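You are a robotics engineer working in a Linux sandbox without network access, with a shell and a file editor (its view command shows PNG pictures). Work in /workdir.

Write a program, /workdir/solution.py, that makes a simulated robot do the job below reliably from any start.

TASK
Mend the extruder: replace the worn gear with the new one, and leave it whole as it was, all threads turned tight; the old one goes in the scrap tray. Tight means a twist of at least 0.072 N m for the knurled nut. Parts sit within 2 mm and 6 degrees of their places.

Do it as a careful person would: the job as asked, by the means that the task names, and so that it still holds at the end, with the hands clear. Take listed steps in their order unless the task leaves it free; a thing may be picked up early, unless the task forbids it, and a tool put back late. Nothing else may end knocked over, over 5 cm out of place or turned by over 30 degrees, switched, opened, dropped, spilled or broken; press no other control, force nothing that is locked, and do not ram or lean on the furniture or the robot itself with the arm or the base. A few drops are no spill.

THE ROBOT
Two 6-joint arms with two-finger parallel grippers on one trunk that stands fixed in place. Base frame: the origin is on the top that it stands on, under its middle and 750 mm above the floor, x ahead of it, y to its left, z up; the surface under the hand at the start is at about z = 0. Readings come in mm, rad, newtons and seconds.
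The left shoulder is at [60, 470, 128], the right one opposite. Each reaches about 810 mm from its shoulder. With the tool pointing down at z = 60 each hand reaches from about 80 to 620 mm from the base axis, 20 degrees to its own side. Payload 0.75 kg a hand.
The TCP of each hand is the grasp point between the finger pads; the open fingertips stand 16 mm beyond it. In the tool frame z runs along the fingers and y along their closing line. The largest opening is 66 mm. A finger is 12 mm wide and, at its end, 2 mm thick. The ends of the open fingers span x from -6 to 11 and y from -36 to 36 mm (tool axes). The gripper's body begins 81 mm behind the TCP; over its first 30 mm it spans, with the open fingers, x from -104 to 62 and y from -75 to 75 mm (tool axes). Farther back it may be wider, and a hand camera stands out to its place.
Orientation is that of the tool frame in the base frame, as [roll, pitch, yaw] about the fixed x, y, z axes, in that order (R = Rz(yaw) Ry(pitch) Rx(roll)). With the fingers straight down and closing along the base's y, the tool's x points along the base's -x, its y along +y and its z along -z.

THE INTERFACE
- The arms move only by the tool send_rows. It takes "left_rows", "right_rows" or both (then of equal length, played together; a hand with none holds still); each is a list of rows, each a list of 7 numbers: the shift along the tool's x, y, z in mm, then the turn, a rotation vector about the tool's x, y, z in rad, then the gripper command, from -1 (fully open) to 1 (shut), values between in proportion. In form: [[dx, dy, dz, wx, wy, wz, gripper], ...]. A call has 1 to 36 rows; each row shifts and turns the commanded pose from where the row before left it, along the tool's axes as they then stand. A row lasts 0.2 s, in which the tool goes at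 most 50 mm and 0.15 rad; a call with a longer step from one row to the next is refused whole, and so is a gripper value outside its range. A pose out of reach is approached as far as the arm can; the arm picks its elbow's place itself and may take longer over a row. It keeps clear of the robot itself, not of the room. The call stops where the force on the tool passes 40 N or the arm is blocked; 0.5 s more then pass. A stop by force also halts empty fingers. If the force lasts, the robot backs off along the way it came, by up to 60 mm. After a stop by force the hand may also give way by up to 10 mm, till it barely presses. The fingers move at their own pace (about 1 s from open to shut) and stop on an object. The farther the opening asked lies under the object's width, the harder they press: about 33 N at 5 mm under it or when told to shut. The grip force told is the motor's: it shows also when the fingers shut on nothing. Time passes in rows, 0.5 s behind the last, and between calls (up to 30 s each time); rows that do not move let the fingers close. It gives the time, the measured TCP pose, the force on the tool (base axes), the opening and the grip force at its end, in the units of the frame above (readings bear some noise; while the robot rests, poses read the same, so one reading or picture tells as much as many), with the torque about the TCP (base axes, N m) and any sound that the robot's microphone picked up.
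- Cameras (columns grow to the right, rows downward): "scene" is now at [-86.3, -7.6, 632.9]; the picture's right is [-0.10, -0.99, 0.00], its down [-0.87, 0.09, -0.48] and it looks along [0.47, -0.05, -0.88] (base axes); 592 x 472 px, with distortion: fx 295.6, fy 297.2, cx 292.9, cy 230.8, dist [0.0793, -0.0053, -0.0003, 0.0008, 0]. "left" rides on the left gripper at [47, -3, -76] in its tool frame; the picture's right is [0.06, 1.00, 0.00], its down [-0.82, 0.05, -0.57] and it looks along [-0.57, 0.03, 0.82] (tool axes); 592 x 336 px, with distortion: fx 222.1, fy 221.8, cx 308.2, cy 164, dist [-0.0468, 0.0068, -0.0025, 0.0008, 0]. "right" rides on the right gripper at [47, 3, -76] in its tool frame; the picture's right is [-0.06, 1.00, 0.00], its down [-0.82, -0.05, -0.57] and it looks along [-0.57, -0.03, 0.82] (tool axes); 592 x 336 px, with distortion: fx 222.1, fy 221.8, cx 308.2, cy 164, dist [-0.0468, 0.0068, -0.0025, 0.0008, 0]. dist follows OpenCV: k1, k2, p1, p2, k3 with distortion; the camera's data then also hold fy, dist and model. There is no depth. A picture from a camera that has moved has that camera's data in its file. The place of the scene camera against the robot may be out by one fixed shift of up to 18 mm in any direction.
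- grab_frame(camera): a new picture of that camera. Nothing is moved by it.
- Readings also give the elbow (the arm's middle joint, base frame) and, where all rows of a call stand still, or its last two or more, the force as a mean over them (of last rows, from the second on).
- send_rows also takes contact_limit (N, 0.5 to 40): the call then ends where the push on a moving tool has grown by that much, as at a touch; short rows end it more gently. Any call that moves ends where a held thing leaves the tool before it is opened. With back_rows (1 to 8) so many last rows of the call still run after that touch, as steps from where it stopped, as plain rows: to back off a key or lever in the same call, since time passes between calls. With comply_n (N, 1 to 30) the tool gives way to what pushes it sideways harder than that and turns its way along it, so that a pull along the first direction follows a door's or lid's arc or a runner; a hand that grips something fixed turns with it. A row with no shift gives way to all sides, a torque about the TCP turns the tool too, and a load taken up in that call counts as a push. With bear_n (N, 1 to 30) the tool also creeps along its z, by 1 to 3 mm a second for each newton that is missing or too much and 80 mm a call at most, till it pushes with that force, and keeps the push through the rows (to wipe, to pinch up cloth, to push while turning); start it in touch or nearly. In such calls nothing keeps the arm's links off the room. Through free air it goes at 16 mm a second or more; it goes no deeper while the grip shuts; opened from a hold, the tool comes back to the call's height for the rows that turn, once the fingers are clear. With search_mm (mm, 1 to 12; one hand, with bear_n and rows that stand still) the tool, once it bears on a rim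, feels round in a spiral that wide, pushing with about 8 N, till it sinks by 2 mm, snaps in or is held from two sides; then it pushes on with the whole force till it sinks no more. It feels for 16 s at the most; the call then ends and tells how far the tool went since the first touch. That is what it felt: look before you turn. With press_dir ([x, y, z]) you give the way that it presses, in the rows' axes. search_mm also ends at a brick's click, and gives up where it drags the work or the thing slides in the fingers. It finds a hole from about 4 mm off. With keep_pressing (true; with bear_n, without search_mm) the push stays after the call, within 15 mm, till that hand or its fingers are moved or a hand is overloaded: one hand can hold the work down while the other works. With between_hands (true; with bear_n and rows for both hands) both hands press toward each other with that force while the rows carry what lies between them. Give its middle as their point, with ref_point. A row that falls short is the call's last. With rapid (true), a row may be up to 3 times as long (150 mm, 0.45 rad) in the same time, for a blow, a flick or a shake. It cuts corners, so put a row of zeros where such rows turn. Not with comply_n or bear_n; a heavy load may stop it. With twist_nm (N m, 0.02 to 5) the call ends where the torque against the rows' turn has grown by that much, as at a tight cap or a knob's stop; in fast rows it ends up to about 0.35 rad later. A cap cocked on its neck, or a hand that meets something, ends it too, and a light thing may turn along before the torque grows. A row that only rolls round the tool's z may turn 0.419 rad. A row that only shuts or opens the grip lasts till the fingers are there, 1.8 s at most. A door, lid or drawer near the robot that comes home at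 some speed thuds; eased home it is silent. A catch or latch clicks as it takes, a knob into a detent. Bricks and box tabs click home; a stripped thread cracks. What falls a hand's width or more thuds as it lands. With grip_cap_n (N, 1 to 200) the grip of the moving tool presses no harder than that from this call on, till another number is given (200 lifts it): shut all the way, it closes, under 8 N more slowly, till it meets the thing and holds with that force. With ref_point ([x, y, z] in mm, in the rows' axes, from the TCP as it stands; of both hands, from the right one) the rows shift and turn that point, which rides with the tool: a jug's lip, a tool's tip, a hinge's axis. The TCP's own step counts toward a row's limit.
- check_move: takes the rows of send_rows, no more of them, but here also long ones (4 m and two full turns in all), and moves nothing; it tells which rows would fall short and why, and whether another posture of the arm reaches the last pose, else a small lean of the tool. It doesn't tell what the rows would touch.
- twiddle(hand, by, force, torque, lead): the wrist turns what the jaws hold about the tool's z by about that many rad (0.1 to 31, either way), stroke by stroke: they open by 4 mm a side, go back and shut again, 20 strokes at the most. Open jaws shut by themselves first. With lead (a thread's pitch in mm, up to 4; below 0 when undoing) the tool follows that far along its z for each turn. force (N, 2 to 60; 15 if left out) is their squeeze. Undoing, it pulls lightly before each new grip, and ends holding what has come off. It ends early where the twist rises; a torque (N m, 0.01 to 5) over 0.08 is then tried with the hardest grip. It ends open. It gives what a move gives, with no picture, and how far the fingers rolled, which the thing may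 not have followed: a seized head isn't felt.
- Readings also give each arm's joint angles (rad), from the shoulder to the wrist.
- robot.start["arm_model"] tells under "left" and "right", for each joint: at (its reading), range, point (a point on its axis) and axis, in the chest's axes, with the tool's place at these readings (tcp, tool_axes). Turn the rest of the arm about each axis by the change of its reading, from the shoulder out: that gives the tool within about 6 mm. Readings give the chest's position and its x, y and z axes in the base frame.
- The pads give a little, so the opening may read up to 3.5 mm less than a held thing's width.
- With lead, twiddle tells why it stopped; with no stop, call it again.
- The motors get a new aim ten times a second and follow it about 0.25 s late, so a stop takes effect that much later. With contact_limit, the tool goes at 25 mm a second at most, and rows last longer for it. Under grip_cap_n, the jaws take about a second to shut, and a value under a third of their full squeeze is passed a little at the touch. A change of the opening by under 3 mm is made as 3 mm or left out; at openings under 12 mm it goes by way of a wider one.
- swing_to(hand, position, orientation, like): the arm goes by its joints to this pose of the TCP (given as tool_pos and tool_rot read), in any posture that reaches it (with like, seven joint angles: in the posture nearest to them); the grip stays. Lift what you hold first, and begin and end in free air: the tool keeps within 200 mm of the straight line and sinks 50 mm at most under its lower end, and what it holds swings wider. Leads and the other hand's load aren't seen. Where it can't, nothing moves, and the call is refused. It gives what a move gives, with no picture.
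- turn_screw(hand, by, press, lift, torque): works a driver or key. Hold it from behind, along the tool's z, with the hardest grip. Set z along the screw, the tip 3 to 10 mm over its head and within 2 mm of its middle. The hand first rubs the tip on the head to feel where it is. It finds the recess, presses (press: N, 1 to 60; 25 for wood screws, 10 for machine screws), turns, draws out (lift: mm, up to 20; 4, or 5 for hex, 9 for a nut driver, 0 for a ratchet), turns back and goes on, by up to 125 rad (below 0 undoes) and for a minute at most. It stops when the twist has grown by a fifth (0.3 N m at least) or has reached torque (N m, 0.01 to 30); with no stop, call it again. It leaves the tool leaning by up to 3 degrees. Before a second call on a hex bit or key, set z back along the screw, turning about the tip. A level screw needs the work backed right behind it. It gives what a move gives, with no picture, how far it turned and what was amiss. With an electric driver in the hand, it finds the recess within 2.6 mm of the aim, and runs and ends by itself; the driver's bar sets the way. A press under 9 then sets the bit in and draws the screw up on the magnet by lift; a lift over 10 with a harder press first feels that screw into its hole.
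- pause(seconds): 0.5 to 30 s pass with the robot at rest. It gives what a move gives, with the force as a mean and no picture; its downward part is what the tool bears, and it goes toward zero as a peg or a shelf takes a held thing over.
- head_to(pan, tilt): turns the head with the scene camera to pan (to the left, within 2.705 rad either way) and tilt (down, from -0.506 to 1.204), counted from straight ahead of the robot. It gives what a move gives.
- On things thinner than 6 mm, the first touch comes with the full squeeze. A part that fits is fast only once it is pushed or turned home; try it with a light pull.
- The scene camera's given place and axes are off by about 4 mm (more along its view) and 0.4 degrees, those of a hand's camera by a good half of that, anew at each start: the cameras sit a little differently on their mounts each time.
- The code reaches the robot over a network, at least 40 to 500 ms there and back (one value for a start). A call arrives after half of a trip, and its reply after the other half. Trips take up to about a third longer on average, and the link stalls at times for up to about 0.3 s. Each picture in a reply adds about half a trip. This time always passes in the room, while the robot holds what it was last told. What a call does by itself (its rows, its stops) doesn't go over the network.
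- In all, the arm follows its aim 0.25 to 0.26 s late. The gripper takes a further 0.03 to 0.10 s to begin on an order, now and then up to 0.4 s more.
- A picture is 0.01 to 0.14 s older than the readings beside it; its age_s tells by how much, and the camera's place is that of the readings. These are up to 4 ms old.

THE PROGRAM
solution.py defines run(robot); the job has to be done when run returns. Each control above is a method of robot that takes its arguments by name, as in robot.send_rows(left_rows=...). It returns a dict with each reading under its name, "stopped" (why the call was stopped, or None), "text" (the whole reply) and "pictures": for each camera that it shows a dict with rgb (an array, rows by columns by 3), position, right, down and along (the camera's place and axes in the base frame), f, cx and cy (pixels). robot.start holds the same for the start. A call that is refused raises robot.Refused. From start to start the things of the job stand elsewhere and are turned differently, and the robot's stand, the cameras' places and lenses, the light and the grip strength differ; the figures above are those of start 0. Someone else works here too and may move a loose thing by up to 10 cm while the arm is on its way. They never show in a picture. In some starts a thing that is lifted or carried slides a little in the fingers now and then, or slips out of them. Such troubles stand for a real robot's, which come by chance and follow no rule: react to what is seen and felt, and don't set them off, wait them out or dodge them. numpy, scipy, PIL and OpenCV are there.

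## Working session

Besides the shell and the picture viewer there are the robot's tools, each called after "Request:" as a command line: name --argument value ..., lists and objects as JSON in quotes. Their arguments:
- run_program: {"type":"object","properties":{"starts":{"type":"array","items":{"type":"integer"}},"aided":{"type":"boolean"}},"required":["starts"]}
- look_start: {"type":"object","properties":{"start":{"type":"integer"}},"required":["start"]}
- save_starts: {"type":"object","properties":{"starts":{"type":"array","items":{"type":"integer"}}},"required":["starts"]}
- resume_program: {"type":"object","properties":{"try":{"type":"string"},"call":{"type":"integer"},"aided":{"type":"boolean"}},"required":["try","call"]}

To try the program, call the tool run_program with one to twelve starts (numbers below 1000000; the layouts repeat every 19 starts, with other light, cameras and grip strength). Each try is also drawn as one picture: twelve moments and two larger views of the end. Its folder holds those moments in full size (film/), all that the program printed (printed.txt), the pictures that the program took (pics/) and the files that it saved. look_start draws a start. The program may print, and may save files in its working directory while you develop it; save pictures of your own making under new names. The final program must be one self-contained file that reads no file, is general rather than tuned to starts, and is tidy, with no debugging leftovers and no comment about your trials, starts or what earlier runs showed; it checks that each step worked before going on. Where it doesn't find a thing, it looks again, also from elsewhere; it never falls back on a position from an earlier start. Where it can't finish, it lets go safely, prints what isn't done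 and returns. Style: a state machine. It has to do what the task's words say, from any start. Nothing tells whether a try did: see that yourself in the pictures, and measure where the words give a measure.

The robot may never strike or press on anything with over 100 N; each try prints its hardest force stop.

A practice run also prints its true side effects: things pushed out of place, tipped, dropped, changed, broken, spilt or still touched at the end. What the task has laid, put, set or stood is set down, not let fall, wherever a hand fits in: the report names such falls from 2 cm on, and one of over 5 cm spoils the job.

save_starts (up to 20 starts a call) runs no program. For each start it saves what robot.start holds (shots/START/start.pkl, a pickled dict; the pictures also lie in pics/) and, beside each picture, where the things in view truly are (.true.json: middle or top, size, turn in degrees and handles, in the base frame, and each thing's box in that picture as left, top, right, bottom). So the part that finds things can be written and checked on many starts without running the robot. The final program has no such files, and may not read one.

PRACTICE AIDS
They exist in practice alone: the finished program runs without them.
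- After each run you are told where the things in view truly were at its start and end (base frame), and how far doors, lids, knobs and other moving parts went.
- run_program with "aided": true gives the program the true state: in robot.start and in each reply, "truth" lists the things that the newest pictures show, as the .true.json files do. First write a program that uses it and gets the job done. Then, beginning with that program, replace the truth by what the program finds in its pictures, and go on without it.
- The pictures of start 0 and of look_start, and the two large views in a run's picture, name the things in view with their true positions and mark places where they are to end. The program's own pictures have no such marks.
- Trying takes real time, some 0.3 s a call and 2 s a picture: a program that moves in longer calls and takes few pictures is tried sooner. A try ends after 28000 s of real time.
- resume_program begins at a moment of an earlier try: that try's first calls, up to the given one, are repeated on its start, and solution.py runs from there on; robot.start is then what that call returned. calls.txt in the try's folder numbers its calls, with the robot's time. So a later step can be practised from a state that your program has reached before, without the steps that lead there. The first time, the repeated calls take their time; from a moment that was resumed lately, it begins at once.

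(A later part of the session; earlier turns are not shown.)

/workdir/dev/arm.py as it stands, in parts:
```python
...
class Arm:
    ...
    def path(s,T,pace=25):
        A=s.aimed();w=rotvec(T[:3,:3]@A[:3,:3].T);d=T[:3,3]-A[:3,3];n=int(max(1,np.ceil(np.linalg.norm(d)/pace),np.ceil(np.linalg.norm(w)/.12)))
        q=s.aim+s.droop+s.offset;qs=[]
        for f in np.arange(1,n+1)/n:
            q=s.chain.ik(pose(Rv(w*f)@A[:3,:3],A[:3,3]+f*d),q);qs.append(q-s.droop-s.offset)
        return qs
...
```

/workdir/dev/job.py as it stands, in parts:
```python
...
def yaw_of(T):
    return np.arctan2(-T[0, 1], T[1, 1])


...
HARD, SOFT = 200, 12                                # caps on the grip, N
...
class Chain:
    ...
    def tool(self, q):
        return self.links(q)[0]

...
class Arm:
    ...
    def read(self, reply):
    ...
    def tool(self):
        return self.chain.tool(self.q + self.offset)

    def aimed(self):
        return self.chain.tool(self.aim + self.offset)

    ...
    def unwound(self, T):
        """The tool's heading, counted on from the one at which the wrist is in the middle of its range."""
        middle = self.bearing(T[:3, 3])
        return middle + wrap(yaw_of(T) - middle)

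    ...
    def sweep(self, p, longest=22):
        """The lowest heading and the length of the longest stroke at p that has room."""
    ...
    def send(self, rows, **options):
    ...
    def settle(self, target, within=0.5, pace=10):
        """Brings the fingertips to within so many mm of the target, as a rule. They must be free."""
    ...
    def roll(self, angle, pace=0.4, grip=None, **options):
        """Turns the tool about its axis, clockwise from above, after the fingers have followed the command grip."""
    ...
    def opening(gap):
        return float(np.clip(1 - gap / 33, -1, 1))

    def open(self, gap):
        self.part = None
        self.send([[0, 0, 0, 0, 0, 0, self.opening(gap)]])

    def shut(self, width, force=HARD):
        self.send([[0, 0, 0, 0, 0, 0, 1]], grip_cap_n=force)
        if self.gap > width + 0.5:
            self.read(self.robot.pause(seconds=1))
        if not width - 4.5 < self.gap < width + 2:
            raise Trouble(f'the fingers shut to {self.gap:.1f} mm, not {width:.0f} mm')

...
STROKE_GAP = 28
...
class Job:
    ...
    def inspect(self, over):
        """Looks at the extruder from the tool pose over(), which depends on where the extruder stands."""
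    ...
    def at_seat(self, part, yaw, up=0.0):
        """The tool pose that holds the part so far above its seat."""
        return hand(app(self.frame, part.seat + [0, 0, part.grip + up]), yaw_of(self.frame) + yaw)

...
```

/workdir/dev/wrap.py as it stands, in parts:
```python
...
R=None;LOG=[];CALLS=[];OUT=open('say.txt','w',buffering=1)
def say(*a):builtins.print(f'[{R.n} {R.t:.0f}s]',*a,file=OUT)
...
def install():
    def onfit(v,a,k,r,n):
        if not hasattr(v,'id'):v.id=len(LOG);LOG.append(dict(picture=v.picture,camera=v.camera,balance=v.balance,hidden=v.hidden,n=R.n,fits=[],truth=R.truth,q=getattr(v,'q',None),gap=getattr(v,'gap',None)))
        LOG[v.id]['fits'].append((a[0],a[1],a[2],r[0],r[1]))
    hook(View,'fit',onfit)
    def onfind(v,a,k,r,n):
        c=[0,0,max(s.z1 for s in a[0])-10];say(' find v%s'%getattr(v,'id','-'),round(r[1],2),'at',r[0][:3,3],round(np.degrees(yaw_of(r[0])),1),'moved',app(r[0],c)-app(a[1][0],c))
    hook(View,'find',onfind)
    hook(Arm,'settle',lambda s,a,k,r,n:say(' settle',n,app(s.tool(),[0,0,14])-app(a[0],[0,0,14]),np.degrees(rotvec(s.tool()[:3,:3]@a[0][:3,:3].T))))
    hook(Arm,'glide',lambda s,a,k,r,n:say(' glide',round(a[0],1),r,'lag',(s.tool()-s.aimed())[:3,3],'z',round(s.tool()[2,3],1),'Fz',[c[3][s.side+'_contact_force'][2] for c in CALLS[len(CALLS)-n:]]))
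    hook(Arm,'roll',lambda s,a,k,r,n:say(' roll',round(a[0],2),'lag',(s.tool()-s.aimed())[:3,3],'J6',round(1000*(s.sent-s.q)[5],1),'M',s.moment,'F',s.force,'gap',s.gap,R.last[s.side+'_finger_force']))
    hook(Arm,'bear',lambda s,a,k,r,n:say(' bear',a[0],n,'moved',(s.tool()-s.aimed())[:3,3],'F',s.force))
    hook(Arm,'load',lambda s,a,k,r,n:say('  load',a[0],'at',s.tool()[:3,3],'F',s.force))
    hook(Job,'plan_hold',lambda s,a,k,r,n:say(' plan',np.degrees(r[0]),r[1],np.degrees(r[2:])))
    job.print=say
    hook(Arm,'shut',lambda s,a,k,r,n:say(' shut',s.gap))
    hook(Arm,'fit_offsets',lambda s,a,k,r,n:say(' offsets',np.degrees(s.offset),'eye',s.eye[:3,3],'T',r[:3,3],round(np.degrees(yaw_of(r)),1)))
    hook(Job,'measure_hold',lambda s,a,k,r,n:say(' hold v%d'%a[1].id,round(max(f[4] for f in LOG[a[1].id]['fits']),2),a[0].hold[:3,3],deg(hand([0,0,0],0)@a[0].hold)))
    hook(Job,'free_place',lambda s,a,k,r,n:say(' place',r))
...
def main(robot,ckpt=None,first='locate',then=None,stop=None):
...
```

```bash
cd /workdir; cat runs/033_start19/say.txt | cut -c1-230 | tail -n +22
```

```text
[426 615s]  settle 2 [-0.22 -0.02  0.02] [0.11 0.26 0.03]
[433 621s]  glide -7 True lag [ 0.6  -0.26 -0.55] z 104.1 Fz [1.6, 0.9, 1.7, 2.5, 1.6, 1.8, 1.2]
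[441 630s]  glide -18.2 False lag [ 0.3  -0.22  1.22] z 91.3 Fz [0.8, 0.5, 1.3, 1.6, 0.8, 1.5, 1.6, 9.4]
[442 631s]   load [0. 0. 0.] at [ 165.48 -231.64   91.4 ] F [-0.1  1.6  1.8]
[443 634s]  roll -0.63 lag [ 0.44 -0.53  0.39] J6 -29.3 M -0.31 F [-0.4  1.1  0.5] gap 41.4 32.8
[444 635s]   load [0. 0. 0.] at [ 165.89 -232.2    91.59] F [0.  1.4 0.8]
[445 636s]   load [0. 0. 0.] at [ 165.89 -232.2    91.59] F [-0.3  1.1  0. ]
[448 640s] STATE fit_nut [('extruder', [164.0, -229.0, 46.0], -95.0, 0), ('extruder cover', [164.0, -229.0, 78.0], -94.0, 0), ('new gear', [164.0, -229.0, 63.0], -125.0, 0), ('knurled nut', [123.0, -103.0, 7.0], -166.0, 0), ('knur
[452 645s]  find v4 0.96 at [  43.79 -194.03   -0.65] 165.8 moved [-0.84  0.02  0.19]
[455 649s]  settle 2 [-0.6   0.51 -0.25] [-0.27 -0.05  0.06]
[457 651s]  settle 2 [0.33 0.71 0.32] [-0.07 -0.13  0.02]
[458 652s]  shut 16.1
[462 657s]  hold v5 0.96 [ 0.93  0.15 18.84] [-0.04  0.69 -0.  ]
[462 657s]  find v5 0.85 at [ 167.13 -233.41   -0.96] -94.2 moved [ 0.87 -0.51 -0.12]
[464 660s]  settle 2 [-0.39  0.11  0.05] [0.12 0.18 0.04]
[467 662s]  hold v6 0.97 [ 0.93  0.15 18.83] [-0.05  0.68 -0.  ]
[467 662s]  find v6 0.75 at [ 167.03 -232.88   -0.63] -93.9 moved [0.1  0.35 0.21]
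[468 664s]  settle 1 [ 0.14 -0.14  0.75] [-0.14  0.16  0.05]
[475 670s]  glide -7 True lag [-0.11 -0.45  1.96] z 106.2 Fz [0.4, 0.4, 0.7, 1.7, 4.5, 7.0, 6.9]
[477 672s]  glide -11.8 False lag [-0.56 -0.65  2.88] z 103.2 Fz [6.2, 14.3]
[477 672s] on 84.96133388390334 [([164.0, -229.0, 46.0], -95.0, 0), ([178.0, -246.0, 94.0], -45.0, 0)]
[478 676s]  roll 5.53 lag [ 0.59 -1.27  0.97] J6 -8.4 M 0.07 F [-0.2 -3.3 11.7] gap 16.6 12.7
[478 676s] first 83.04930011006398 [([164.0, -229.0, 46.0], -95.0, 0), ([178.0, -246.0, 93.0], -3.0, 0)]
[479 680s]  roll -5.58 lag [-0.28 -1.45 -2.78] J6 -24.7 M 0.01 F [ 1.5  1.6 -0.2] gap 27.6 0.1
[482 682s]  find v7 0.84 at [ 166.96 -233.27   -0.81] -94.0 moved [ 0.31 -0.29  0.02]
[483 684s]  settle 1 [ 0.07 -0.22  0.16] [ 0.16 -0.2  -0.09]
[484 688s]  roll 5.53 lag [ 0.3  -1.92 -0.27] J6 -4.5 M 0.01 F [ 0.2 -0.3  2. ] gap 16.8 9.7
[484 688s] stroke 0 3.796 [([165.0, -230.0, 46.0], -97.0, 0), ([178.0, -248.0, 92.0], 42.0, 0)]
[485 692s]  roll -5.53 lag [ 0.51 -0.85 -0.89] J6 -25.9 M -0.01 F [1.1 1.8 0.8] gap 27.6 0.0
[488 694s]  find v8 0.81 at [ 167.91 -234.16   -0.67] -95.5 moved [ 0.89 -0.9   0.16]
[492 699s]  settle 4 [0.03 0.08 0.3 ] [-0.06 -0.07  0.04]
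[493 703s]  roll 5.53 lag [-0.11 -0.32 -0.64] J6 -11.3 M 0.04 F [1.4 0.5 0.2] gap 16.8 10.0
[493 703s] stroke 1 3.0919999999999996 [([165.0, -231.0, 46.0], -97.0, 0), ([178.0, -248.0, 92.0], 87.0, 0)]
[494 707s]  roll -5.53 lag [-1.28 -0.32 -0.83] J6 -28.6 M -0.03 F [-0.1  0.1  1.2] gap 27.6 0.2
[497 709s]  find v9 0.84 at [ 168.15 -234.57   -0.74] -96.0 moved [ 0.29 -0.26  0.1 ]
[498 711s]  settle 1 [ 0.39  0.1  -0.42] [ 0.07 -0.1   0.06]
[499 715s]  roll 5.53 lag [ 0.2  -1.25 -0.93] J6 -1.6 M 0.04 F [1.3 2.7 0.3] gap 16.6 10.2
[499 715s] stroke 2 2.3879999999999995 [([166.0, -232.0, 46.0], -99.0, 0), ([179.0, -249.0, 91.0], 132.0, 0)]
[500 719s]  roll -5.53 lag [-0.12 -2.25 -0.67] J6 -34.9 M -0.03 F [ 0.   1.3 -1. ] gap 27.6 0.0
[503 721s]  find v10 0.82 at [ 169.15 -235.57   -0.89] -97.4 moved [ 0.9  -0.98 -0.06]
[505 724s]  settle 2 [ 0.71 -0.12  0.64] [ 0.02 -0.38  0.2 ]
[506 728s]  roll 5.53 lag [0.85 0.5  1.24] J6 -8.8 M 0.02 F [ 2.2  0.5 -0.6] gap 16.8 9.9
[506 728s] stroke 3 1.6839999999999993 [([167.0, -232.0, 46.0], -99.0, 0), ([179.0, -250.0, 90.0], 177.0, 0)]
[507 732s]  roll -5.53 lag [0.13 1.28 1.33] J6 -36.0 M -0.02 F [ 0.6  2.9 -0.2] gap 27.6 0.1
[510 734s]  find v11 0.87 at [ 170.25 -235.81   -0.95] -98.1 moved [ 1.23 -0.28 -0.12]
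[511 736s]  settle 1 [-0.05  0.52  0.85] [ 0.4   0.05 -0.27]
[512 740s]  roll 5.53 lag [-0.06  0.56  0.55] J6 -3.9 M 0.06 F [-0.2 -0.2 -0.5] gap 16.8 9.8
[512 740s] stroke 4 0.9799999999999992 [([167.0, -232.0, 46.0], -99.0, 0), ([180.0, -250.0, 90.0], -138.0, 0)]
[513 744s]  roll -5.52 lag [0.27 0.52 0.63] J6 -26.6 M -0.01 F [-1.  -0.5  0.1] gap 27.6 0.1
[516 746s]  find v12 0.84 at [ 170.24 -236.01   -0.91] -98.1 moved [ 0.17 -0.12 -0.07]
[520 751s]  settle 4 [-0.07 -0.6   0.26] [-0.17 -0.01  0.16]
[521 755s]  roll 5.53 lag [-0.41 -0.43 -0.04] J6 -10.7 M 0.07 F [ 0.   1.3 -0.3] gap 16.8 9.4
[521 755s] stroke 5 0.27599999999999913 [([167.0, -232.0, 46.0], -100.0, 0), ([180.0, -250.0, 89.0], -94.0, 0)]
[522 759s]  roll -5.53 lag [ 0.21 -0.43  0.2 ] J6 -34.1 M -0.04 F [-0.4  1.1 -1.2] gap 27.6 0.1
[525 761s]  find v13 0.85 at [ 170.39 -236.42   -1.06] -98.1 moved [ 0.05 -0.36 -0.22]
[526 763s]  settle 1 [-0.25 -0.09 -0.3 ] [ 0.07  0.03 -0.29]
[527 768s] STOPPED stopped in row 15 (right hand): the held thing left the tool; the commanded pose is now the measured one
[528 769s] Traceback (most recent call last):
  File "/workdir/dev/wrap.py", line 70, in main
    if then:then(j)
            ~~~~^^^
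  File "solution.py", line 13, in probe
    j.stroke(nut,1,SOFT);say('stroke',k,nut.lift,nuts());dump(j,f'ck_{W.R.n}_s{k}.pkl')
    ~~~~~~~~^^^^^^^^^^^^
  File "/workdir/dev/job.py", line 1135, in stroke
    arm.roll(sense * span, grip=1, grip_cap_n=force)
    ~~~~~~~~^^^^^^^^^^^^^^^^^^^^^^^^^^^^^^^^^^^^^^^^
  File "/workdir/dev/wrap.py", line 24, in g
    n=R.n;r=f(s,*a,**k);after(s,a,k,r,R.n-n);return r
            ~^^^^^^^^^^
  File "/workdir/dev/job.py", line 700, in roll
    self.send(rows, **options)
    ~~~~~~~~~^^^^^^^^^^^^^^^^^
  File "/workdir/dev/job.py", line 574, in send
    raise Trouble(f'the {self.side} arm was stopped: {reply["stopped"]}')
job.Trouble: the right arm was stopped: stopped in row 15 (right hand): the held thing left the tool; the commanded pose is now the measured one
```

```bash
cd /workdir; cat > dev/p_nut.py <<'EOF'
import sys;sys.path.insert(0,'/workdir/dev')
import wrap as W
from wrap import *
def nuts():return [(t['centre'],t['yaw'],t['tilt']) for t in W.R.last['truth'] if t['name'] in('knurled nut','extruder') and t['centre'][2]>40]
def line(a,tag):say(tag,'q6 %.3f lag %.1f M %.2f'%(a.q[5],1000*(a.sent-a.q)[5],a.moment),'F',a.force,a.gap,W.R.last['right_finger_force'],a.tool()[:3,3],nuts())
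def regrip(j,nut,sense,force):
    a=j.right
    low,span=a.sweep(j.at_seat(nut,0)[:3,3]);start=low+span*(.85 if sense>0 else .15)
    grip=lambda:j.at_seat(nut,start-yaw_of(j.frame),nut.lift)
    a.part=None;a.roll(a.unwound(a.aimed())-start,grip=a.opening(STROKE_GAP));j.inspect(grip);a.settle(grip(),.5,5);a.shut(18,force);line(a,'grip')
def steps(a,n,step,tag,**o):
    for k in range(n):
        try:a.roll(step,**o)
        except Trouble:line(a,tag+' STOP');return
        line(a,tag)
EOF
sed -i "s/^    hook(Arm,'roll'/    if not os.environ.get('QUIET'):hook(Arm,'roll'/" dev/wrap.py
cat > solution.py <<'EOF'
import sys,os;sys.path.insert(0,'/workdir/dev');os.environ['QUIET']='1'
from p_nut import *
def probe(j):
    a=j.right;nut=j.nuts[0]
    regrip(j,nut,1,SOFT)
    steps(a,16,.15,'soft')
    steps(a,6,-.02,'soft back')
    regrip(j,nut,-1,HARD)
    steps(a,12,-.01,'undo');steps(a,3,-.3,'undo')
    steps(a,4,.4,'twist',pace=.05,twist_nm=.08)
    steps(a,12,-.01,'undo');steps(a,2,-.3,'undo')
    steps(a,20,.06,'hard')
def run(robot): W.main(robot,ckpt='033_start19/ck_521_s5.pkl',first=None,then=probe)
EOF
```

```text
(no output)
```

Request:
resume_program --try "033_start19" --call 521 --aided true

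```text
start 19: the program ran to its end; ended at 852 s after 90 calls; force stops 0; side effects: ex nut1 is still touched; picture: runs/034_start19/film.png
truly, at the start (base frame, mm): extruder middle [163.0, -225.0, 46.0], turned -91.0 degrees; extruder cover middle [163.0, -225.0, 77.0], turned -91.0 degrees; new gear middle [226.0, 12.0, 13.0], turned -88.0 degrees; knurled nut middle [147.0, -209.0, 89.0], turned -91.0 degrees; knurled nut middle [178.0, -240.0, 89.0], turned -91.0 degrees; scrap top [205.0, 134.0, 4.0], turned -99.0 degrees; cell charger test button middle [330.0, 390.0, 25.0], slid to -0.0 (shut 0.0, open 3.0); cell charger middle [400.0, 390.0, 17.0], turned -90.0 degrees; leaflet middle [376.0, -265.0, 169.0], turned -90.0 degrees; rough bracket middle [220.0, 470.0, 21.0], turned -90.0 degrees; bench power supply volts dial middle [399.0, 222.0, 75.0], turned to 0.0 degrees (shut 0.0, open 180.0); pasted board middle [225.0, 350.0, 6.0], turned -86.0 degrees; bench power supply power switch middle [403.0, 240.0, 28.0], turned to -7.0 degrees (shut -7.0, open 7.0); soldering iron middle [325.0, -490.0, 39.0], turned -90.0 degrees; soldering iron cord middle [306.0, -428.0, 6.0]; battery cell middle [220.0, 275.0, 9.0], turned 0.0 degrees
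truly, at the end (base frame, mm): extruder middle [166.0, -234.0, 46.0], turned -103.0 degrees; extruder cover middle [167.0, -234.0, 77.0], turned -103.0 degrees; knurled nut middle [123.0, -103.0, 7.0], turned -166.0 degrees; knurled nut middle [178.0, -252.0, 89.0], turned 161.0 degrees; worn gear middle [205.0, 134.0, 13.0], turned 45.0 degrees; scrap top [205.0, 134.0, 4.0], turned -99.0 degrees; leaflet middle [376.0, -265.0, 169.0], turned -90.0 degrees; pasted board middle [225.0, 350.0, 6.0], turned -86.0 degrees; battery cell middle [220.0, 275.0, 9.0], turned 0.0 degrees; battery cell middle [210.0, 240.0, 9.0], turned 0.0 degrees; cell charger test button middle [330.0, 390.0, 25.0], slid to -0.0 (shut 0.0, open 3.0); rough bracket middle [220.0, 470.0, 21.0], turned -90.0 degrees; soldering iron cord middle [306.0, -428.0, 6.0]; spares tray middle [228.0, -43.0, 5.0], turned -88.0 degrees; reflow hot plate start button middle [252.0, 525.0, 28.0], slid to -0.0 (shut 0.0, open 3.0); test fan middle [319.0, 190.0, 42.0], turned to 0.0 degrees (shut 0.0, open 360.0)
truly, parts that move: cell charger test button slides from 0 (shut) to 3 (open) mm: -0 at the start, -0 to -0 on the way, -0 at the end; bench power supply volts dial turns from 0 (shut) to 180 (open) degrees: 0 at the start, 0 to 0 on the way, 0 at the end; bench power supply power switch turns from -7 (shut) to 7 (open) degrees: -7 at the start, -7 to -7 on the way, -7 at the end; reflow hot plate start button slides from 0 (shut) to 3 (open) mm: -0 at the start, -0 to -0 on the way, -0 at the end; test fan turns from 0 (shut) to 360 (open) degrees: 0 at the start, 0 to 0 on the way, 0 at the end
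```

```bash
cd /workdir; cat runs/034_start19/say.txt | cut -c1-230
```

```text
[525 761s]  find v0 0.93 at [ 169.58 -236.25   -1.48] -98.9 moved [-0.35 -0.28 -0.65]
[527 763s]  settle 2 [ 0.2   0.24 -0.35] [ 0.11 -0.03  0.1 ]
[528 765s]  shut 16.8
[528 765s] grip q6 -2.042 lag -14.1 M -0.01 F [-1.9 -3.5 -0.3] 16.8 10.1 [ 183.75 -253.27   99.54] [([167.0, -232.0, 46.0], -100.0, 0), ([180.0, -250.0, 89.0], -94.0, 0)]
[529 766s] soft q6 -1.896 lag -10.1 M 0.06 F [-0.9 -3.5 -0.1] 16.8 9.3 [ 183.76 -253.25   99.54] [([167.0, -232.0, 46.0], -100.0, 0), ([180.0, -250.0, 89.0], -103.0, 0)]
[530 767s] soft q6 -1.744 lag -12.1 M 0.07 F [-1.6 -4.1  0.1] 16.8 9.4 [ 183.76 -253.24   99.55] [([167.0, -232.0, 46.0], -100.0, 0), ([180.0, -250.0, 89.0], -111.0, 0)]
[531 768s] soft q6 -1.600 lag -6.3 M 0.04 F [-1.3 -4.1 -0.3] 16.8 9.5 [ 183.78 -253.35   99.54] [([167.0, -232.0, 46.0], -100.0, 0), ([180.0, -250.0, 89.0], -119.0, 0)]
[532 768s] soft q6 -1.446 lag -10.4 M 0.06 F [-1.7 -4.4  0.6] 16.8 9.5 [ 183.79 -253.29   99.58] [([167.0, -232.0, 46.0], -100.0, 0), ([180.0, -250.0, 89.0], -128.0, 0)]
[533 769s] soft q6 -1.292 lag -13.6 M 0.10 F [-0.9 -4.  -0.2] 16.8 9.9 [ 183.79 -253.27   99.6 ] [([167.0, -232.0, 46.0], -100.0, 0), ([180.0, -250.0, 89.0], -137.0, 0)]
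[534 770s] soft q6 -1.147 lag -9.4 M 0.12 F [-2.3 -3.5 -0.9] 16.8 10.0 [ 183.79 -253.19   99.58] [([167.0, -232.0, 46.0], -100.0, 0), ([180.0, -250.0, 89.0], -144.0, 0)]
[535 771s] soft q6 -1.000 lag -6.1 M 0.20 F [-1.3 -3.5  0. ] 16.8 10.2 [ 183.69 -253.2    99.57] [([167.0, -232.0, 46.0], -100.0, 0), ([180.0, -250.0, 89.0], -150.0, 0)]
[536 772s] soft q6 -0.850 lag -6.2 M 0.15 F [-1.6 -5.7  0.6] 16.8 10.3 [ 183.69 -253.08   99.48] [([167.0, -232.0, 46.0], -100.0, 0), ([180.0, -250.0, 89.0], -155.0, 0)]
[537 773s] soft q6 -0.694 lag -12.6 M 0.11 F [ 0.8 -0.4 -0.6] 16.8 10.1 [ 183.57 -252.64   99.6 ] [([167.0, -232.0, 46.0], -100.0, 0), ([180.0, -250.0, 89.0], -155.0, 0)]
[538 774s] soft q6 -0.551 lag -5.5 M 0.16 F [ 0.1 -1.5  0.2] 16.8 11.4 [ 183.65 -252.17   99.76] [([167.0, -233.0, 46.0], -100.0, 0), ([180.0, -251.0, 89.0], -156.0, 0)]
[539 775s] soft q6 -0.398 lag -8.5 M 0.07 F [ 0.4 -0.5  0.5] 16.8 10.2 [ 184.05 -252.04   99.88] [([167.0, -233.0, 46.0], -100.0, 0), ([180.0, -251.0, 89.0], -156.0, 0)]
[540 776s] soft q6 -0.250 lag -6.5 M 0.09 F [ 0.8 -1.9  0.5] 16.8 9.9 [ 184.34 -252.17   99.97] [([167.0, -233.0, 46.0], -100.0, 0), ([180.0, -251.0, 89.0], -156.0, 0)]
[541 777s] soft q6 -0.099 lag -8.0 M 0.12 F [ 0.9 -1.9  0.6] 16.8 9.8 [ 184.44 -252.18  100.06] [([167.0, -233.0, 46.0], -100.0, 0), ([179.0, -251.0, 89.0], -157.0, 0)]
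[542 778s] soft q6 0.043 lag 0.2 M 0.16 F [ 0.8 -0.9  0.2] 16.8 10.3 [ 184.53 -252.06   99.88] [([167.0, -233.0, 46.0], -100.0, 0), ([179.0, -251.0, 89.0], -157.0, 0)]
[543 779s] soft q6 0.204 lag -11.2 M 0.13 F [ 2.6 -1.2  0.4] 16.8 10.4 [ 184.94 -252.26   99.98] [([167.0, -233.0, 46.0], -100.0, 0), ([179.0, -251.0, 89.0], -158.0, 0)]
[544 780s] soft q6 0.345 lag -1.7 M 0.06 F [ 0.8 -1.6 -0.8] 16.8 10.3 [ 185.14 -252.39  100.17] [([166.0, -233.0, 46.0], -101.0, 0), ([178.0, -251.0, 89.0], -159.0, 0)]
[545 781s] soft back q6 0.351 lag -28.0 M 0.01 F [ 0.6 -1.2  0.7] 16.8 10.1 [ 185.05 -252.46  100.2 ] [([166.0, -233.0, 46.0], -101.0, 0), ([178.0, -251.0, 89.0], -159.0, 0)]
[546 782s] soft back q6 0.332 lag -28.8 M -0.09 F [ 0.  -1.9  1. ] 16.8 10.3 [ 184.95 -252.47  100.08] [([166.0, -233.0, 46.0], -101.0, 0), ([178.0, -251.0, 89.0], -158.0, 0)]
[547 783s] soft back q6 0.310 lag -27.2 M -0.09 F [ 0.2 -1.9  0.1] 16.8 10.3 [ 184.94 -252.38  100.08] [([166.0, -233.0, 46.0], -101.0, 0), ([178.0, -251.0, 89.0], -158.0, 0)]
[548 784s] soft back q6 0.288 lag -25.3 M -0.09 F [ 0.2 -1.   0.2] 16.8 10.1 [ 184.84 -252.4   100.07] [([166.0, -233.0, 46.0], -101.0, 0), ([178.0, -251.0, 89.0], -158.0, 0)]
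[549 785s] soft back q6 0.267 lag -24.2 M -0.09 F [ 0.5 -3.4 -0.3] 16.8 10.3 [ 184.74 -252.32  100.04] [([166.0, -233.0, 46.0], -101.0, 0), ([178.0, -251.0, 89.0], -157.0, 0)]
[550 786s] soft back q6 0.253 lag -30.0 M -0.15 F [ 0.3 -2.8  0.4] 16.8 9.8 [ 184.84 -252.3   100.16] [([166.0, -233.0, 46.0], -101.0, 0), ([178.0, -251.0, 89.0], -157.0, 0)]
[554 790s]  find v1 0.89 at [ 170.19 -236.77   -1.46] -100.1 moved [-0.27 -0.42 -0.62]
[557 793s]  settle 3 [-0.11 -0.06 -0.11] [-0.1   0.09  0.04]
[558 794s]  shut 16.3
[558 794s] grip q6 1.830 lag -17.4 M -0.03 F [1.4 3.9 0.8] 16.3 33.2 [ 182.62 -254.56   99.6 ] [([166.0, -233.0, 46.0], -101.0, 0), ([178.0, -251.0, 89.0], -157.0, 0)]
[559 795s] undo q6 1.823 lag -21.1 M -0.09 F [1.  4.1 0.1] 16.3 32.7 [ 182.6  -254.56   99.61] [([166.0, -233.0, 46.0], -101.0, 0), ([178.0, -251.0, 89.0], -157.0, 0)]
[560 796s] undo q6 1.812 lag -19.3 M -0.08 F [-0.4  4.2  0.2] 16.3 32.9 [ 182.6  -254.63   99.56] [([166.0, -233.0, 46.0], -101.0, 0), ([178.0, -251.0, 89.0], -156.0, 0)]
[561 797s] undo q6 1.807 lag -24.2 M -0.10 F [-0.4  4.  -0.6] 16.3 33.1 [ 182.6  -254.65   99.54] [([166.0, -233.0, 46.0], -101.0, 0), ([178.0, -251.0, 89.0], -156.0, 0)]
[562 798s] undo q6 1.800 lag -28.2 M -0.12 F [ 0.3  3.1 -0.1] 16.3 33.3 [ 182.59 -254.63   99.56] [([166.0, -233.0, 46.0], -101.0, 0), ([178.0, -251.0, 89.0], -156.0, 0)]
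[563 798s] undo q6 1.784 lag -21.8 M -0.12 F [0.2 2.8 1.2] 16.3 32.6 [ 182.58 -254.65   99.56] [([166.0, -233.0, 46.0], -101.0, 0), ([178.0, -251.0, 89.0], -155.0, 0)]
[564 799s] undo q6 1.783 lag -30.5 M -0.08 F [1.1 3.5 0.9] 16.3 33.0 [ 182.57 -254.63   99.58] [([166.0, -233.0, 46.0], -101.0, 0), ([178.0, -251.0, 89.0], -155.0, 0)]
[565 800s] undo q6 1.768 lag -25.4 M -0.13 F [-0.1  1.8  0.6] 16.3 32.9 [ 182.58 -254.71   99.6 ] [([166.0, -233.0, 46.0], -101.0, 0), ([178.0, -251.0, 89.0], -154.0, 0)]
[566 801s] undo q6 1.755 lag -22.8 M -0.13 F [ 0.1  1.4 -0.6] 16.3 33.3 [ 182.58 -254.72   99.59] [([166.0, -233.0, 46.0], -101.0, 0), ([178.0, -251.0, 89.0], -153.0, 0)]
[567 802s] undo q6 1.745 lag -23.1 M -0.11 F [1.  1.5 0.3] 16.3 32.6 [ 182.57 -254.73   99.58] [([166.0, -233.0, 46.0], -101.0, 0), ([178.0, -251.0, 89.0], -152.0, 0)]
[568 803s] undo q6 1.737 lag -24.9 M -0.18 F [-0.3  0.7  0.7] 16.3 33.1 [ 182.58 -254.7    99.61] [([166.0, -233.0, 46.0], -101.0, 0), ([178.0, -251.0, 89.0], -152.0, 0)]
[569 804s] undo q6 1.729 lag -27.1 M -0.14 F [-1.1  3.3 -0.8] 16.3 33.2 [ 182.57 -254.62   99.59] [([166.0, -233.0, 46.0], -101.0, 0), ([178.0, -251.0, 89.0], -151.0, 0)]
[570 805s] undo q6 1.717 lag -24.7 M -0.14 F [-1.   1.5  0. ] 16.3 32.6 [ 182.59 -254.7    99.7 ] [([166.0, -233.0, 46.0], -101.0, 0), ([178.0, -251.0, 89.0], -151.0, 0)]
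[571 806s] undo q6 1.417 lag -24.6 M -0.10 F [-0.6  3.4  0.3] 16.3 33.5 [ 182.68 -254.72   99.69] [([166.0, -233.0, 46.0], -101.0, 0), ([178.0, -251.0, 89.0], -134.0, 0)]
[572 807s] undo q6 1.123 lag -30.7 M -0.08 F [-1.2  2.6 -0.1] 16.3 33.3 [ 182.68 -254.62   99.68] [([166.0, -233.0, 46.0], -101.0, 0), ([178.0, -251.0, 89.0], -117.0, 0)]
[573 808s] undo q6 0.824 lag -31.9 M -0.03 F [0.1 1.4 0.4] 16.3 32.8 [ 182.67 -254.64   99.78] [([166.0, -233.0, 46.0], -101.0, 0), ([178.0, -251.0, 89.0], -100.0, 0)]
[574 810s] twist q6 1.200 lag -8.0 M 0.07 F [ 0.   2.1 -0.3] 16.3 33.0 [ 182.68 -254.69   99.72] [([166.0, -233.0, 46.0], -101.0, 0), ([178.0, -251.0, 89.0], -121.0, 0)]
[575 812s] twist q6 1.597 lag -4.5 M 0.11 F [1.1 2.5 1.3] 16.3 33.0 [ 182.99 -254.8    99.71] [([166.0, -233.0, 46.0], -101.0, 0), ([178.0, -252.0, 89.0], -144.0, 0)]
[576 816s] twist q6 1.997 lag -4.3 M 0.21 F [0.5 0.5 0.7] 16.3 32.5 [ 182.89 -255.01   99.71] [([166.0, -233.0, 46.0], -101.0, 0), ([178.0, -252.0, 89.0], -166.0, 0)]
[577 820s] twist q6 2.399 lag -6.7 M 0.22 F [ 0.   0.2 -0.3] 16.3 33.1 [ 182.72 -255.29   99.63] [([166.0, -233.0, 46.0], -101.0, 0), ([178.0, -252.0, 89.0], 175.0, 0)]
[578 821s] undo q6 2.404 lag -21.5 M 0.01 F [-0.6  0.7  0.6] 16.3 32.5 [ 182.71 -255.27   99.64] [([166.0, -233.0, 46.0], -101.0, 0), ([178.0, -252.0, 89.0], 175.0, 0)]
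[579 822s] undo q6 2.392 lag -19.7 M -0.15 F [-0.5  1.9  0.6] 16.3 32.8 [ 182.81 -255.31   99.61] [([166.0, -233.0, 46.0], -101.0, 0), ([178.0, -252.0, 89.0], 175.0, 0)]
[580 823s] undo q6 2.382 lag -19.5 M -0.15 F [-1.2  0.6 -0.6] 16.3 33.2 [ 182.81 -255.24   99.69] [([166.0, -233.0, 46.0], -101.0, 0), ([178.0, -252.0, 89.0], 176.0, 0)]
[581 824s] undo q6 2.377 lag -24.7 M -0.10 F [-1.7 -0.2  0.1] 16.3 33.3 [ 182.79 -255.24   99.69] [([166.0, -233.0, 46.0], -101.0, 0), ([178.0, -252.0, 89.0], 176.0, 0)]
[582 825s] undo q6 2.366 lag -23.1 M -0.17 F [-1.3 -0.9  0. ] 16.3 33.7 [ 182.8  -255.24   99.69] [([166.0, -233.0, 46.0], -101.0, 0), ([178.0, -252.0, 89.0], 176.0, 0)]
[583 826s] undo q6 2.356 lag -23.4 M -0.15 F [0.  0.  0.1] 16.3 33.1 [ 182.81 -255.24   99.69] [([166.0, -233.0, 46.0], -101.0, 0), ([178.0, -252.0, 89.0], 177.0, 0)]
[584 827s] undo q6 2.339 lag -16.1 M -0.17 F [-0.2  1.5  0. ] 16.3 33.1 [ 182.8  -255.26   99.67] [([166.0, -233.0, 46.0], -101.0, 0), ([178.0, -252.0, 89.0], 178.0, 0)]
[585 828s] undo q6 2.335 lag -22.9 M -0.09 F [-1.2  1.6 -0.1] 16.3 33.1 [ 182.81 -255.32   99.71] [([166.0, -233.0, 46.0], -101.0, 0), ([178.0, -252.0, 89.0], 178.0, 0)]
[586 829s] undo q6 2.323 lag -20.1 M -0.13 F [0.7 2.3 1.1] 16.3 32.9 [ 182.7  -255.14   99.79] [([166.0, -233.0, 46.0], -101.0, 0), ([178.0, -251.0, 89.0], 179.0, 0)]
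[587 830s] undo q6 2.320 lag -27.1 M -0.09 F [ 0.4  2.2 -0.9] 16.3 32.8 [ 182.71 -255.09   99.72] [([166.0, -233.0, 46.0], -101.0, 0), ([178.0, -251.0, 89.0], 179.0, 0)]
[588 830s] undo q6 2.308 lag -25.4 M -0.13 F [0.3 1.7 0.7] 16.3 33.5 [ 182.7  -255.1    99.72] [([166.0, -233.0, 46.0], -101.0, 0), ([178.0, -251.0, 89.0], 180.0, 0)]
[589 831s] undo q6 2.291 lag -18.7 M -0.11 F [ 0.7  1.9 -0.2] 16.3 33.2 [ 182.8  -255.13   99.69] [([166.0, -233.0, 46.0], -101.0, 0), ([178.0, -251.0, 89.0], -180.0, 0)]
[590 832s] undo q6 2.003 lag -30.9 M -0.16 F [ 0.6  3.  -0.2] 16.3 32.9 [ 182.89 -255.11   99.71] [([166.0, -233.0, 46.0], -101.0, 0), ([178.0, -251.0, 89.0], -163.0, 0)]
[591 833s] undo q6 1.701 lag -28.7 M -0.08 F [1.1 2.8 0.4] 16.3 32.6 [ 182.99 -255.     99.82] [([166.0, -233.0, 46.0], -101.0, 0), ([178.0, -251.0, 89.0], -146.0, 0)]
[592 834s] hard q6 1.741 lag -8.5 M 0.15 F [-0.4  1.1  0.2] 16.3 33.1 [ 182.72 -255.53   99.71] [([166.0, -234.0, 46.0], -102.0, 0), ([178.0, -252.0, 89.0], -148.0, 0)]
[593 835s] hard q6 1.799 lag -7.0 M 0.18 F [-0.3 -1.7 -0.5] 16.3 33.3 [ 182.74 -255.61   99.72] [([166.0, -234.0, 46.0], -102.0, 0), ([178.0, -252.0, 89.0], -151.0, 0)]
[594 836s] hard q6 1.858 lag -5.6 M 0.14 F [0.7 0.6 0.4] 16.3 32.6 [ 182.73 -255.59   99.64] [([166.0, -234.0, 46.0], -102.0, 0), ([178.0, -252.0, 89.0], -155.0, 0)]
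[595 837s] hard q6 1.923 lag -11.0 M 0.14 F [0.2 0.7 0.6] 16.3 32.5 [ 182.64 -255.59   99.63] [([166.0, -234.0, 46.0], -102.0, 0), ([178.0, -252.0, 89.0], -158.0, 0)]
[596 838s] hard q6 1.971 lag 1.1 M 0.18 F [-0.6  1.5 -0.5] 16.3 33.1 [ 182.63 -255.62   99.61] [([166.0, -234.0, 46.0], -102.0, 0), ([178.0, -252.0, 89.0], -161.0, 0)]
[597 839s] hard q6 2.033 lag -0.6 M 0.17 F [-1.3  0.1 -0.3] 16.3 32.8 [ 182.63 -255.71   99.63] [([166.0, -234.0, 46.0], -102.0, 0), ([178.0, -252.0, 89.0], -164.0, 0)]
[598 840s] hard q6 2.098 lag -5.4 M 0.14 F [-0.7  0.1  0. ] 16.3 32.4 [ 182.55 -255.82   99.61] [([166.0, -234.0, 46.0], -102.0, 0), ([178.0, -252.0, 89.0], -168.0, 0)]
[599 840s] hard q6 2.157 lag -4.8 M 0.15 F [ 0.3 -1.1  1. ] 16.3 32.7 [ 182.46 -255.91   99.62] [([166.0, -234.0, 46.0], -102.0, 0), ([178.0, -252.0, 89.0], -171.0, 0)]
[600 841s] hard q6 2.212 lag 0.3 M 0.19 F [-0.7 -0.4  0. ] 16.3 33.1 [ 182.46 -255.91   99.62] [([166.0, -234.0, 46.0], -102.0, 0), ([178.0, -252.0, 89.0], -174.0, 0)]
[601 842s] hard q6 2.273 lag -0.8 M 0.14 F [-1.9  0.2  0.3] 16.3 32.6 [ 182.47 -255.99   99.63] [([166.0, -234.0, 46.0], -103.0, 0), ([178.0, -252.0, 89.0], -177.0, 0)]
[602 843s] hard q6 2.337 lag -4.1 M 0.22 F [-0.6 -0.8  0.1] 16.3 33.2 [ 182.37 -256.01   99.61] [([166.0, -234.0, 46.0], -103.0, 0), ([178.0, -252.0, 89.0], 179.0, 0)]
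[603 844s] hard q6 2.391 lag 1.8 M 0.20 F [-1.  -1.5 -1.1] 16.3 32.4 [ 182.27 -256.02   99.71] [([166.0, -234.0, 46.0], -103.0, 0), ([178.0, -252.0, 89.0], 176.0, 0)]
[604 845s] hard q6 2.455 lag -2.2 M 0.22 F [-1.7 -0.6  0. ] 16.3 33.0 [ 182.27 -256.     99.73] [([166.0, -234.0, 46.0], -103.0, 0), ([178.0, -252.0, 89.0], 173.0, 0)]
[605 846s] hard q6 2.515 lag -2.7 M 0.19 F [-1.9  0.  -0.2] 16.3 32.7 [ 182.28 -256.     99.72] [([166.0, -234.0, 46.0], -103.0, 0), ([178.0, -252.0, 89.0], 170.0, 0)]
[606 847s] hard q6 2.574 lag -1.3 M 0.18 F [-2.1 -1.1 -0.8] 16.3 32.9 [ 182.18 -256.01   99.71] [([166.0, -234.0, 46.0], -103.0, 0), ([178.0, -252.0, 89.0], 167.0, 0)]
[607 848s] hard q6 2.632 lag 0.3 M 0.22 F [-1.4  0.2  0.6] 16.3 32.6 [ 182.17 -256.02   99.7 ] [([166.0, -234.0, 46.0], -103.0, 0), ([178.0, -252.0, 89.0], 164.0, 0)]
[608 849s] hard q6 2.689 lag 3.4 M 0.23 F [-2.2 -1.1  0.6] 16.1 33.3 [ 182.08 -255.92   99.7 ] [([166.0, -234.0, 46.0], -103.0, 0), ([178.0, -252.0, 89.0], 162.0, 0)]
[609 850s] hard q6 2.750 lag 3.2 M 0.19 F [-2.2 -0.8 -0.4] 16.1 33.2 [ 182.07 -255.94   99.68] [([166.0, -234.0, 46.0], -103.0, 0), ([178.0, -252.0, 89.0], 162.0, 0)]
[610 851s] hard q6 2.820 lag -7.3 M 0.15 F [-0.5 -1.2  1.7] 16.1 33.2 [ 182.07 -255.73   99.78] [([166.0, -234.0, 46.0], -103.0, 0), ([178.0, -252.0, 89.0], 161.0, 0)]
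[611 852s] hard q6 2.872 lag 1.1 M 0.22 F [-2.  -0.7  1.1] 16.1 33.0 [ 182.08 -256.03   99.7 ] [([166.0, -234.0, 46.0], -103.0, 0), ([178.0, -252.0, 89.0], 161.0, 0)]
```

```bash
cd /workdir
cat > solution.py <<'EOF'
import sys,os;sys.path.insert(0,'/workdir/dev');os.environ['QUIET']='1'
from p_nut import *
def probe(j):
    a=j.right;nut=j.nuts[0]
    regrip(j,nut,-1,28)
    steps(a,1,-4,'undo')
    steps(a,1,3,'free',twist_nm=.04);steps(a,1,-3,'undo')
    steps(a,1,3,'free',twist_nm=.02)
    regrip(j,nut,1,28)
    steps(a,1,4,'fast',twist_nm=.05)
    for tw in (.06,.08,.10,.12,.14):
        a.open(24);a.roll(-.5);a.shut(18,28)
        steps(a,1,.5,f'tw{tw}',pace=.05,twist_nm=tw)
    for k in range(3):a.read(j.robot.pause(seconds=2));line(a,'pause')
    for k in range(3):a.send([[0]*6+[1]]*4);line(a,'still')
    for tw in (.02,.03,.04,.06):
        a.open(24);a.roll(-.5);a.shut(18,12)
        steps(a,1,.5,f'soft tw{tw}',pace=.05,twist_nm=tw)
    for k in range(3):a.read(j.robot.pause(seconds=2));line(a,'pause')
    a.open(24);steps(a,1,.2,'open')
    for k in range(3):a.read(j.robot.pause(seconds=2));line(a,'pause')
def run(robot): W.main(robot,ckpt='033_start19/ck_521_s5.pkl',first=None,then=probe)
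EOF
```

```text
(no output)
```

Request:
resume_program --try "033_start19" --call 521 --aided true

```text
start 19: the program ran to its end; ended at 889 s after 80 calls; force stops 0; side effects: none; picture: runs/035_start19/film.png
truly, at the start (base frame, mm): extruder middle [163.0, -225.0, 46.0], turned -91.0 degrees; extruder cover middle [163.0, -225.0, 77.0], turned -91.0 degrees; new gear middle [226.0, 12.0, 13.0], turned -88.0 degrees; knurled nut middle [147.0, -209.0, 89.0], turned -91.0 degrees; knurled nut middle [178.0, -240.0, 89.0], turned -91.0 degrees; scrap top [205.0, 134.0, 4.0], turned -99.0 degrees; cell charger test button middle [330.0, 390.0, 25.0], slid to -0.0 (shut 0.0, open 3.0); cell charger middle [400.0, 390.0, 17.0], turned -90.0 degrees; leaflet middle [376.0, -265.0, 169.0], turned -90.0 degrees; rough bracket middle [220.0, 470.0, 21.0], turned -90.0 degrees; bench power supply volts dial middle [399.0, 222.0, 75.0], turned to 0.0 degrees (shut 0.0, open 180.0); pasted board middle [225.0, 350.0, 6.0], turned -86.0 degrees; bench power supply power switch middle [403.0, 240.0, 28.0], turned to -7.0 degrees (shut -7.0, open 7.0); soldering iron middle [325.0, -490.0, 39.0], turned -90.0 degrees; soldering iron cord middle [306.0, -428.0, 6.0]; battery cell middle [220.0, 275.0, 9.0], turned 0.0 degrees
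truly, at the end (base frame, mm): extruder middle [169.0, -234.0, 46.0], turned -102.0 degrees; extruder cover middle [169.0, -234.0, 77.0], turned -102.0 degrees; knurled nut middle [123.0, -103.0, 7.0], turned -166.0 degrees; knurled nut middle [181.0, -253.0, 89.0], turned -177.0 degrees; worn gear middle [205.0, 134.0, 13.0], turned 45.0 degrees; scrap top [205.0, 134.0, 4.0], turned -99.0 degrees; leaflet middle [376.0, -265.0, 169.0], turned -90.0 degrees; pasted board middle [225.0, 350.0, 6.0], turned -86.0 degrees; battery cell middle [220.0, 275.0, 9.0], turned 0.0 degrees; battery cell middle [210.0, 240.0, 9.0], turned 0.0 degrees; cell charger test button middle [330.0, 390.0, 25.0], slid to -0.0 (shut 0.0, open 3.0); soldering iron cord middle [306.0, -428.0, 6.0]; rough bracket middle [220.0, 470.0, 21.0], turned -90.0 degrees; spares tray middle [228.0, -43.0, 5.0], turned -88.0 degrees; reflow hot plate start button middle [252.0, 525.0, 28.0], slid to -0.0 (shut 0.0, open 3.0); test fan middle [319.0, 190.0, 42.0], turned to 0.0 degrees (shut 0.0, open 360.0)
truly, parts that move: cell charger test button slides from 0 (shut) to 3 (open) mm: -0 at the start, -0 to -0 on the way, -0 at the end; bench power supply volts dial turns from 0 (shut) to 180 (open) degrees: 0 at the start, 0 to 0 on the way, 0 at the end; bench power supply power switch turns from -7 (shut) to 7 (open) degrees: -7 at the start, -7 to -7 on the way, -7 at the end; reflow hot plate start button slides from 0 (shut) to 3 (open) mm: -0 at the start, -0 to -0 on the way, -0 at the end; test fan turns from 0 (shut) to 360 (open) degrees: 0 at the start, 0 to 0 on the way, 0 at the end
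```

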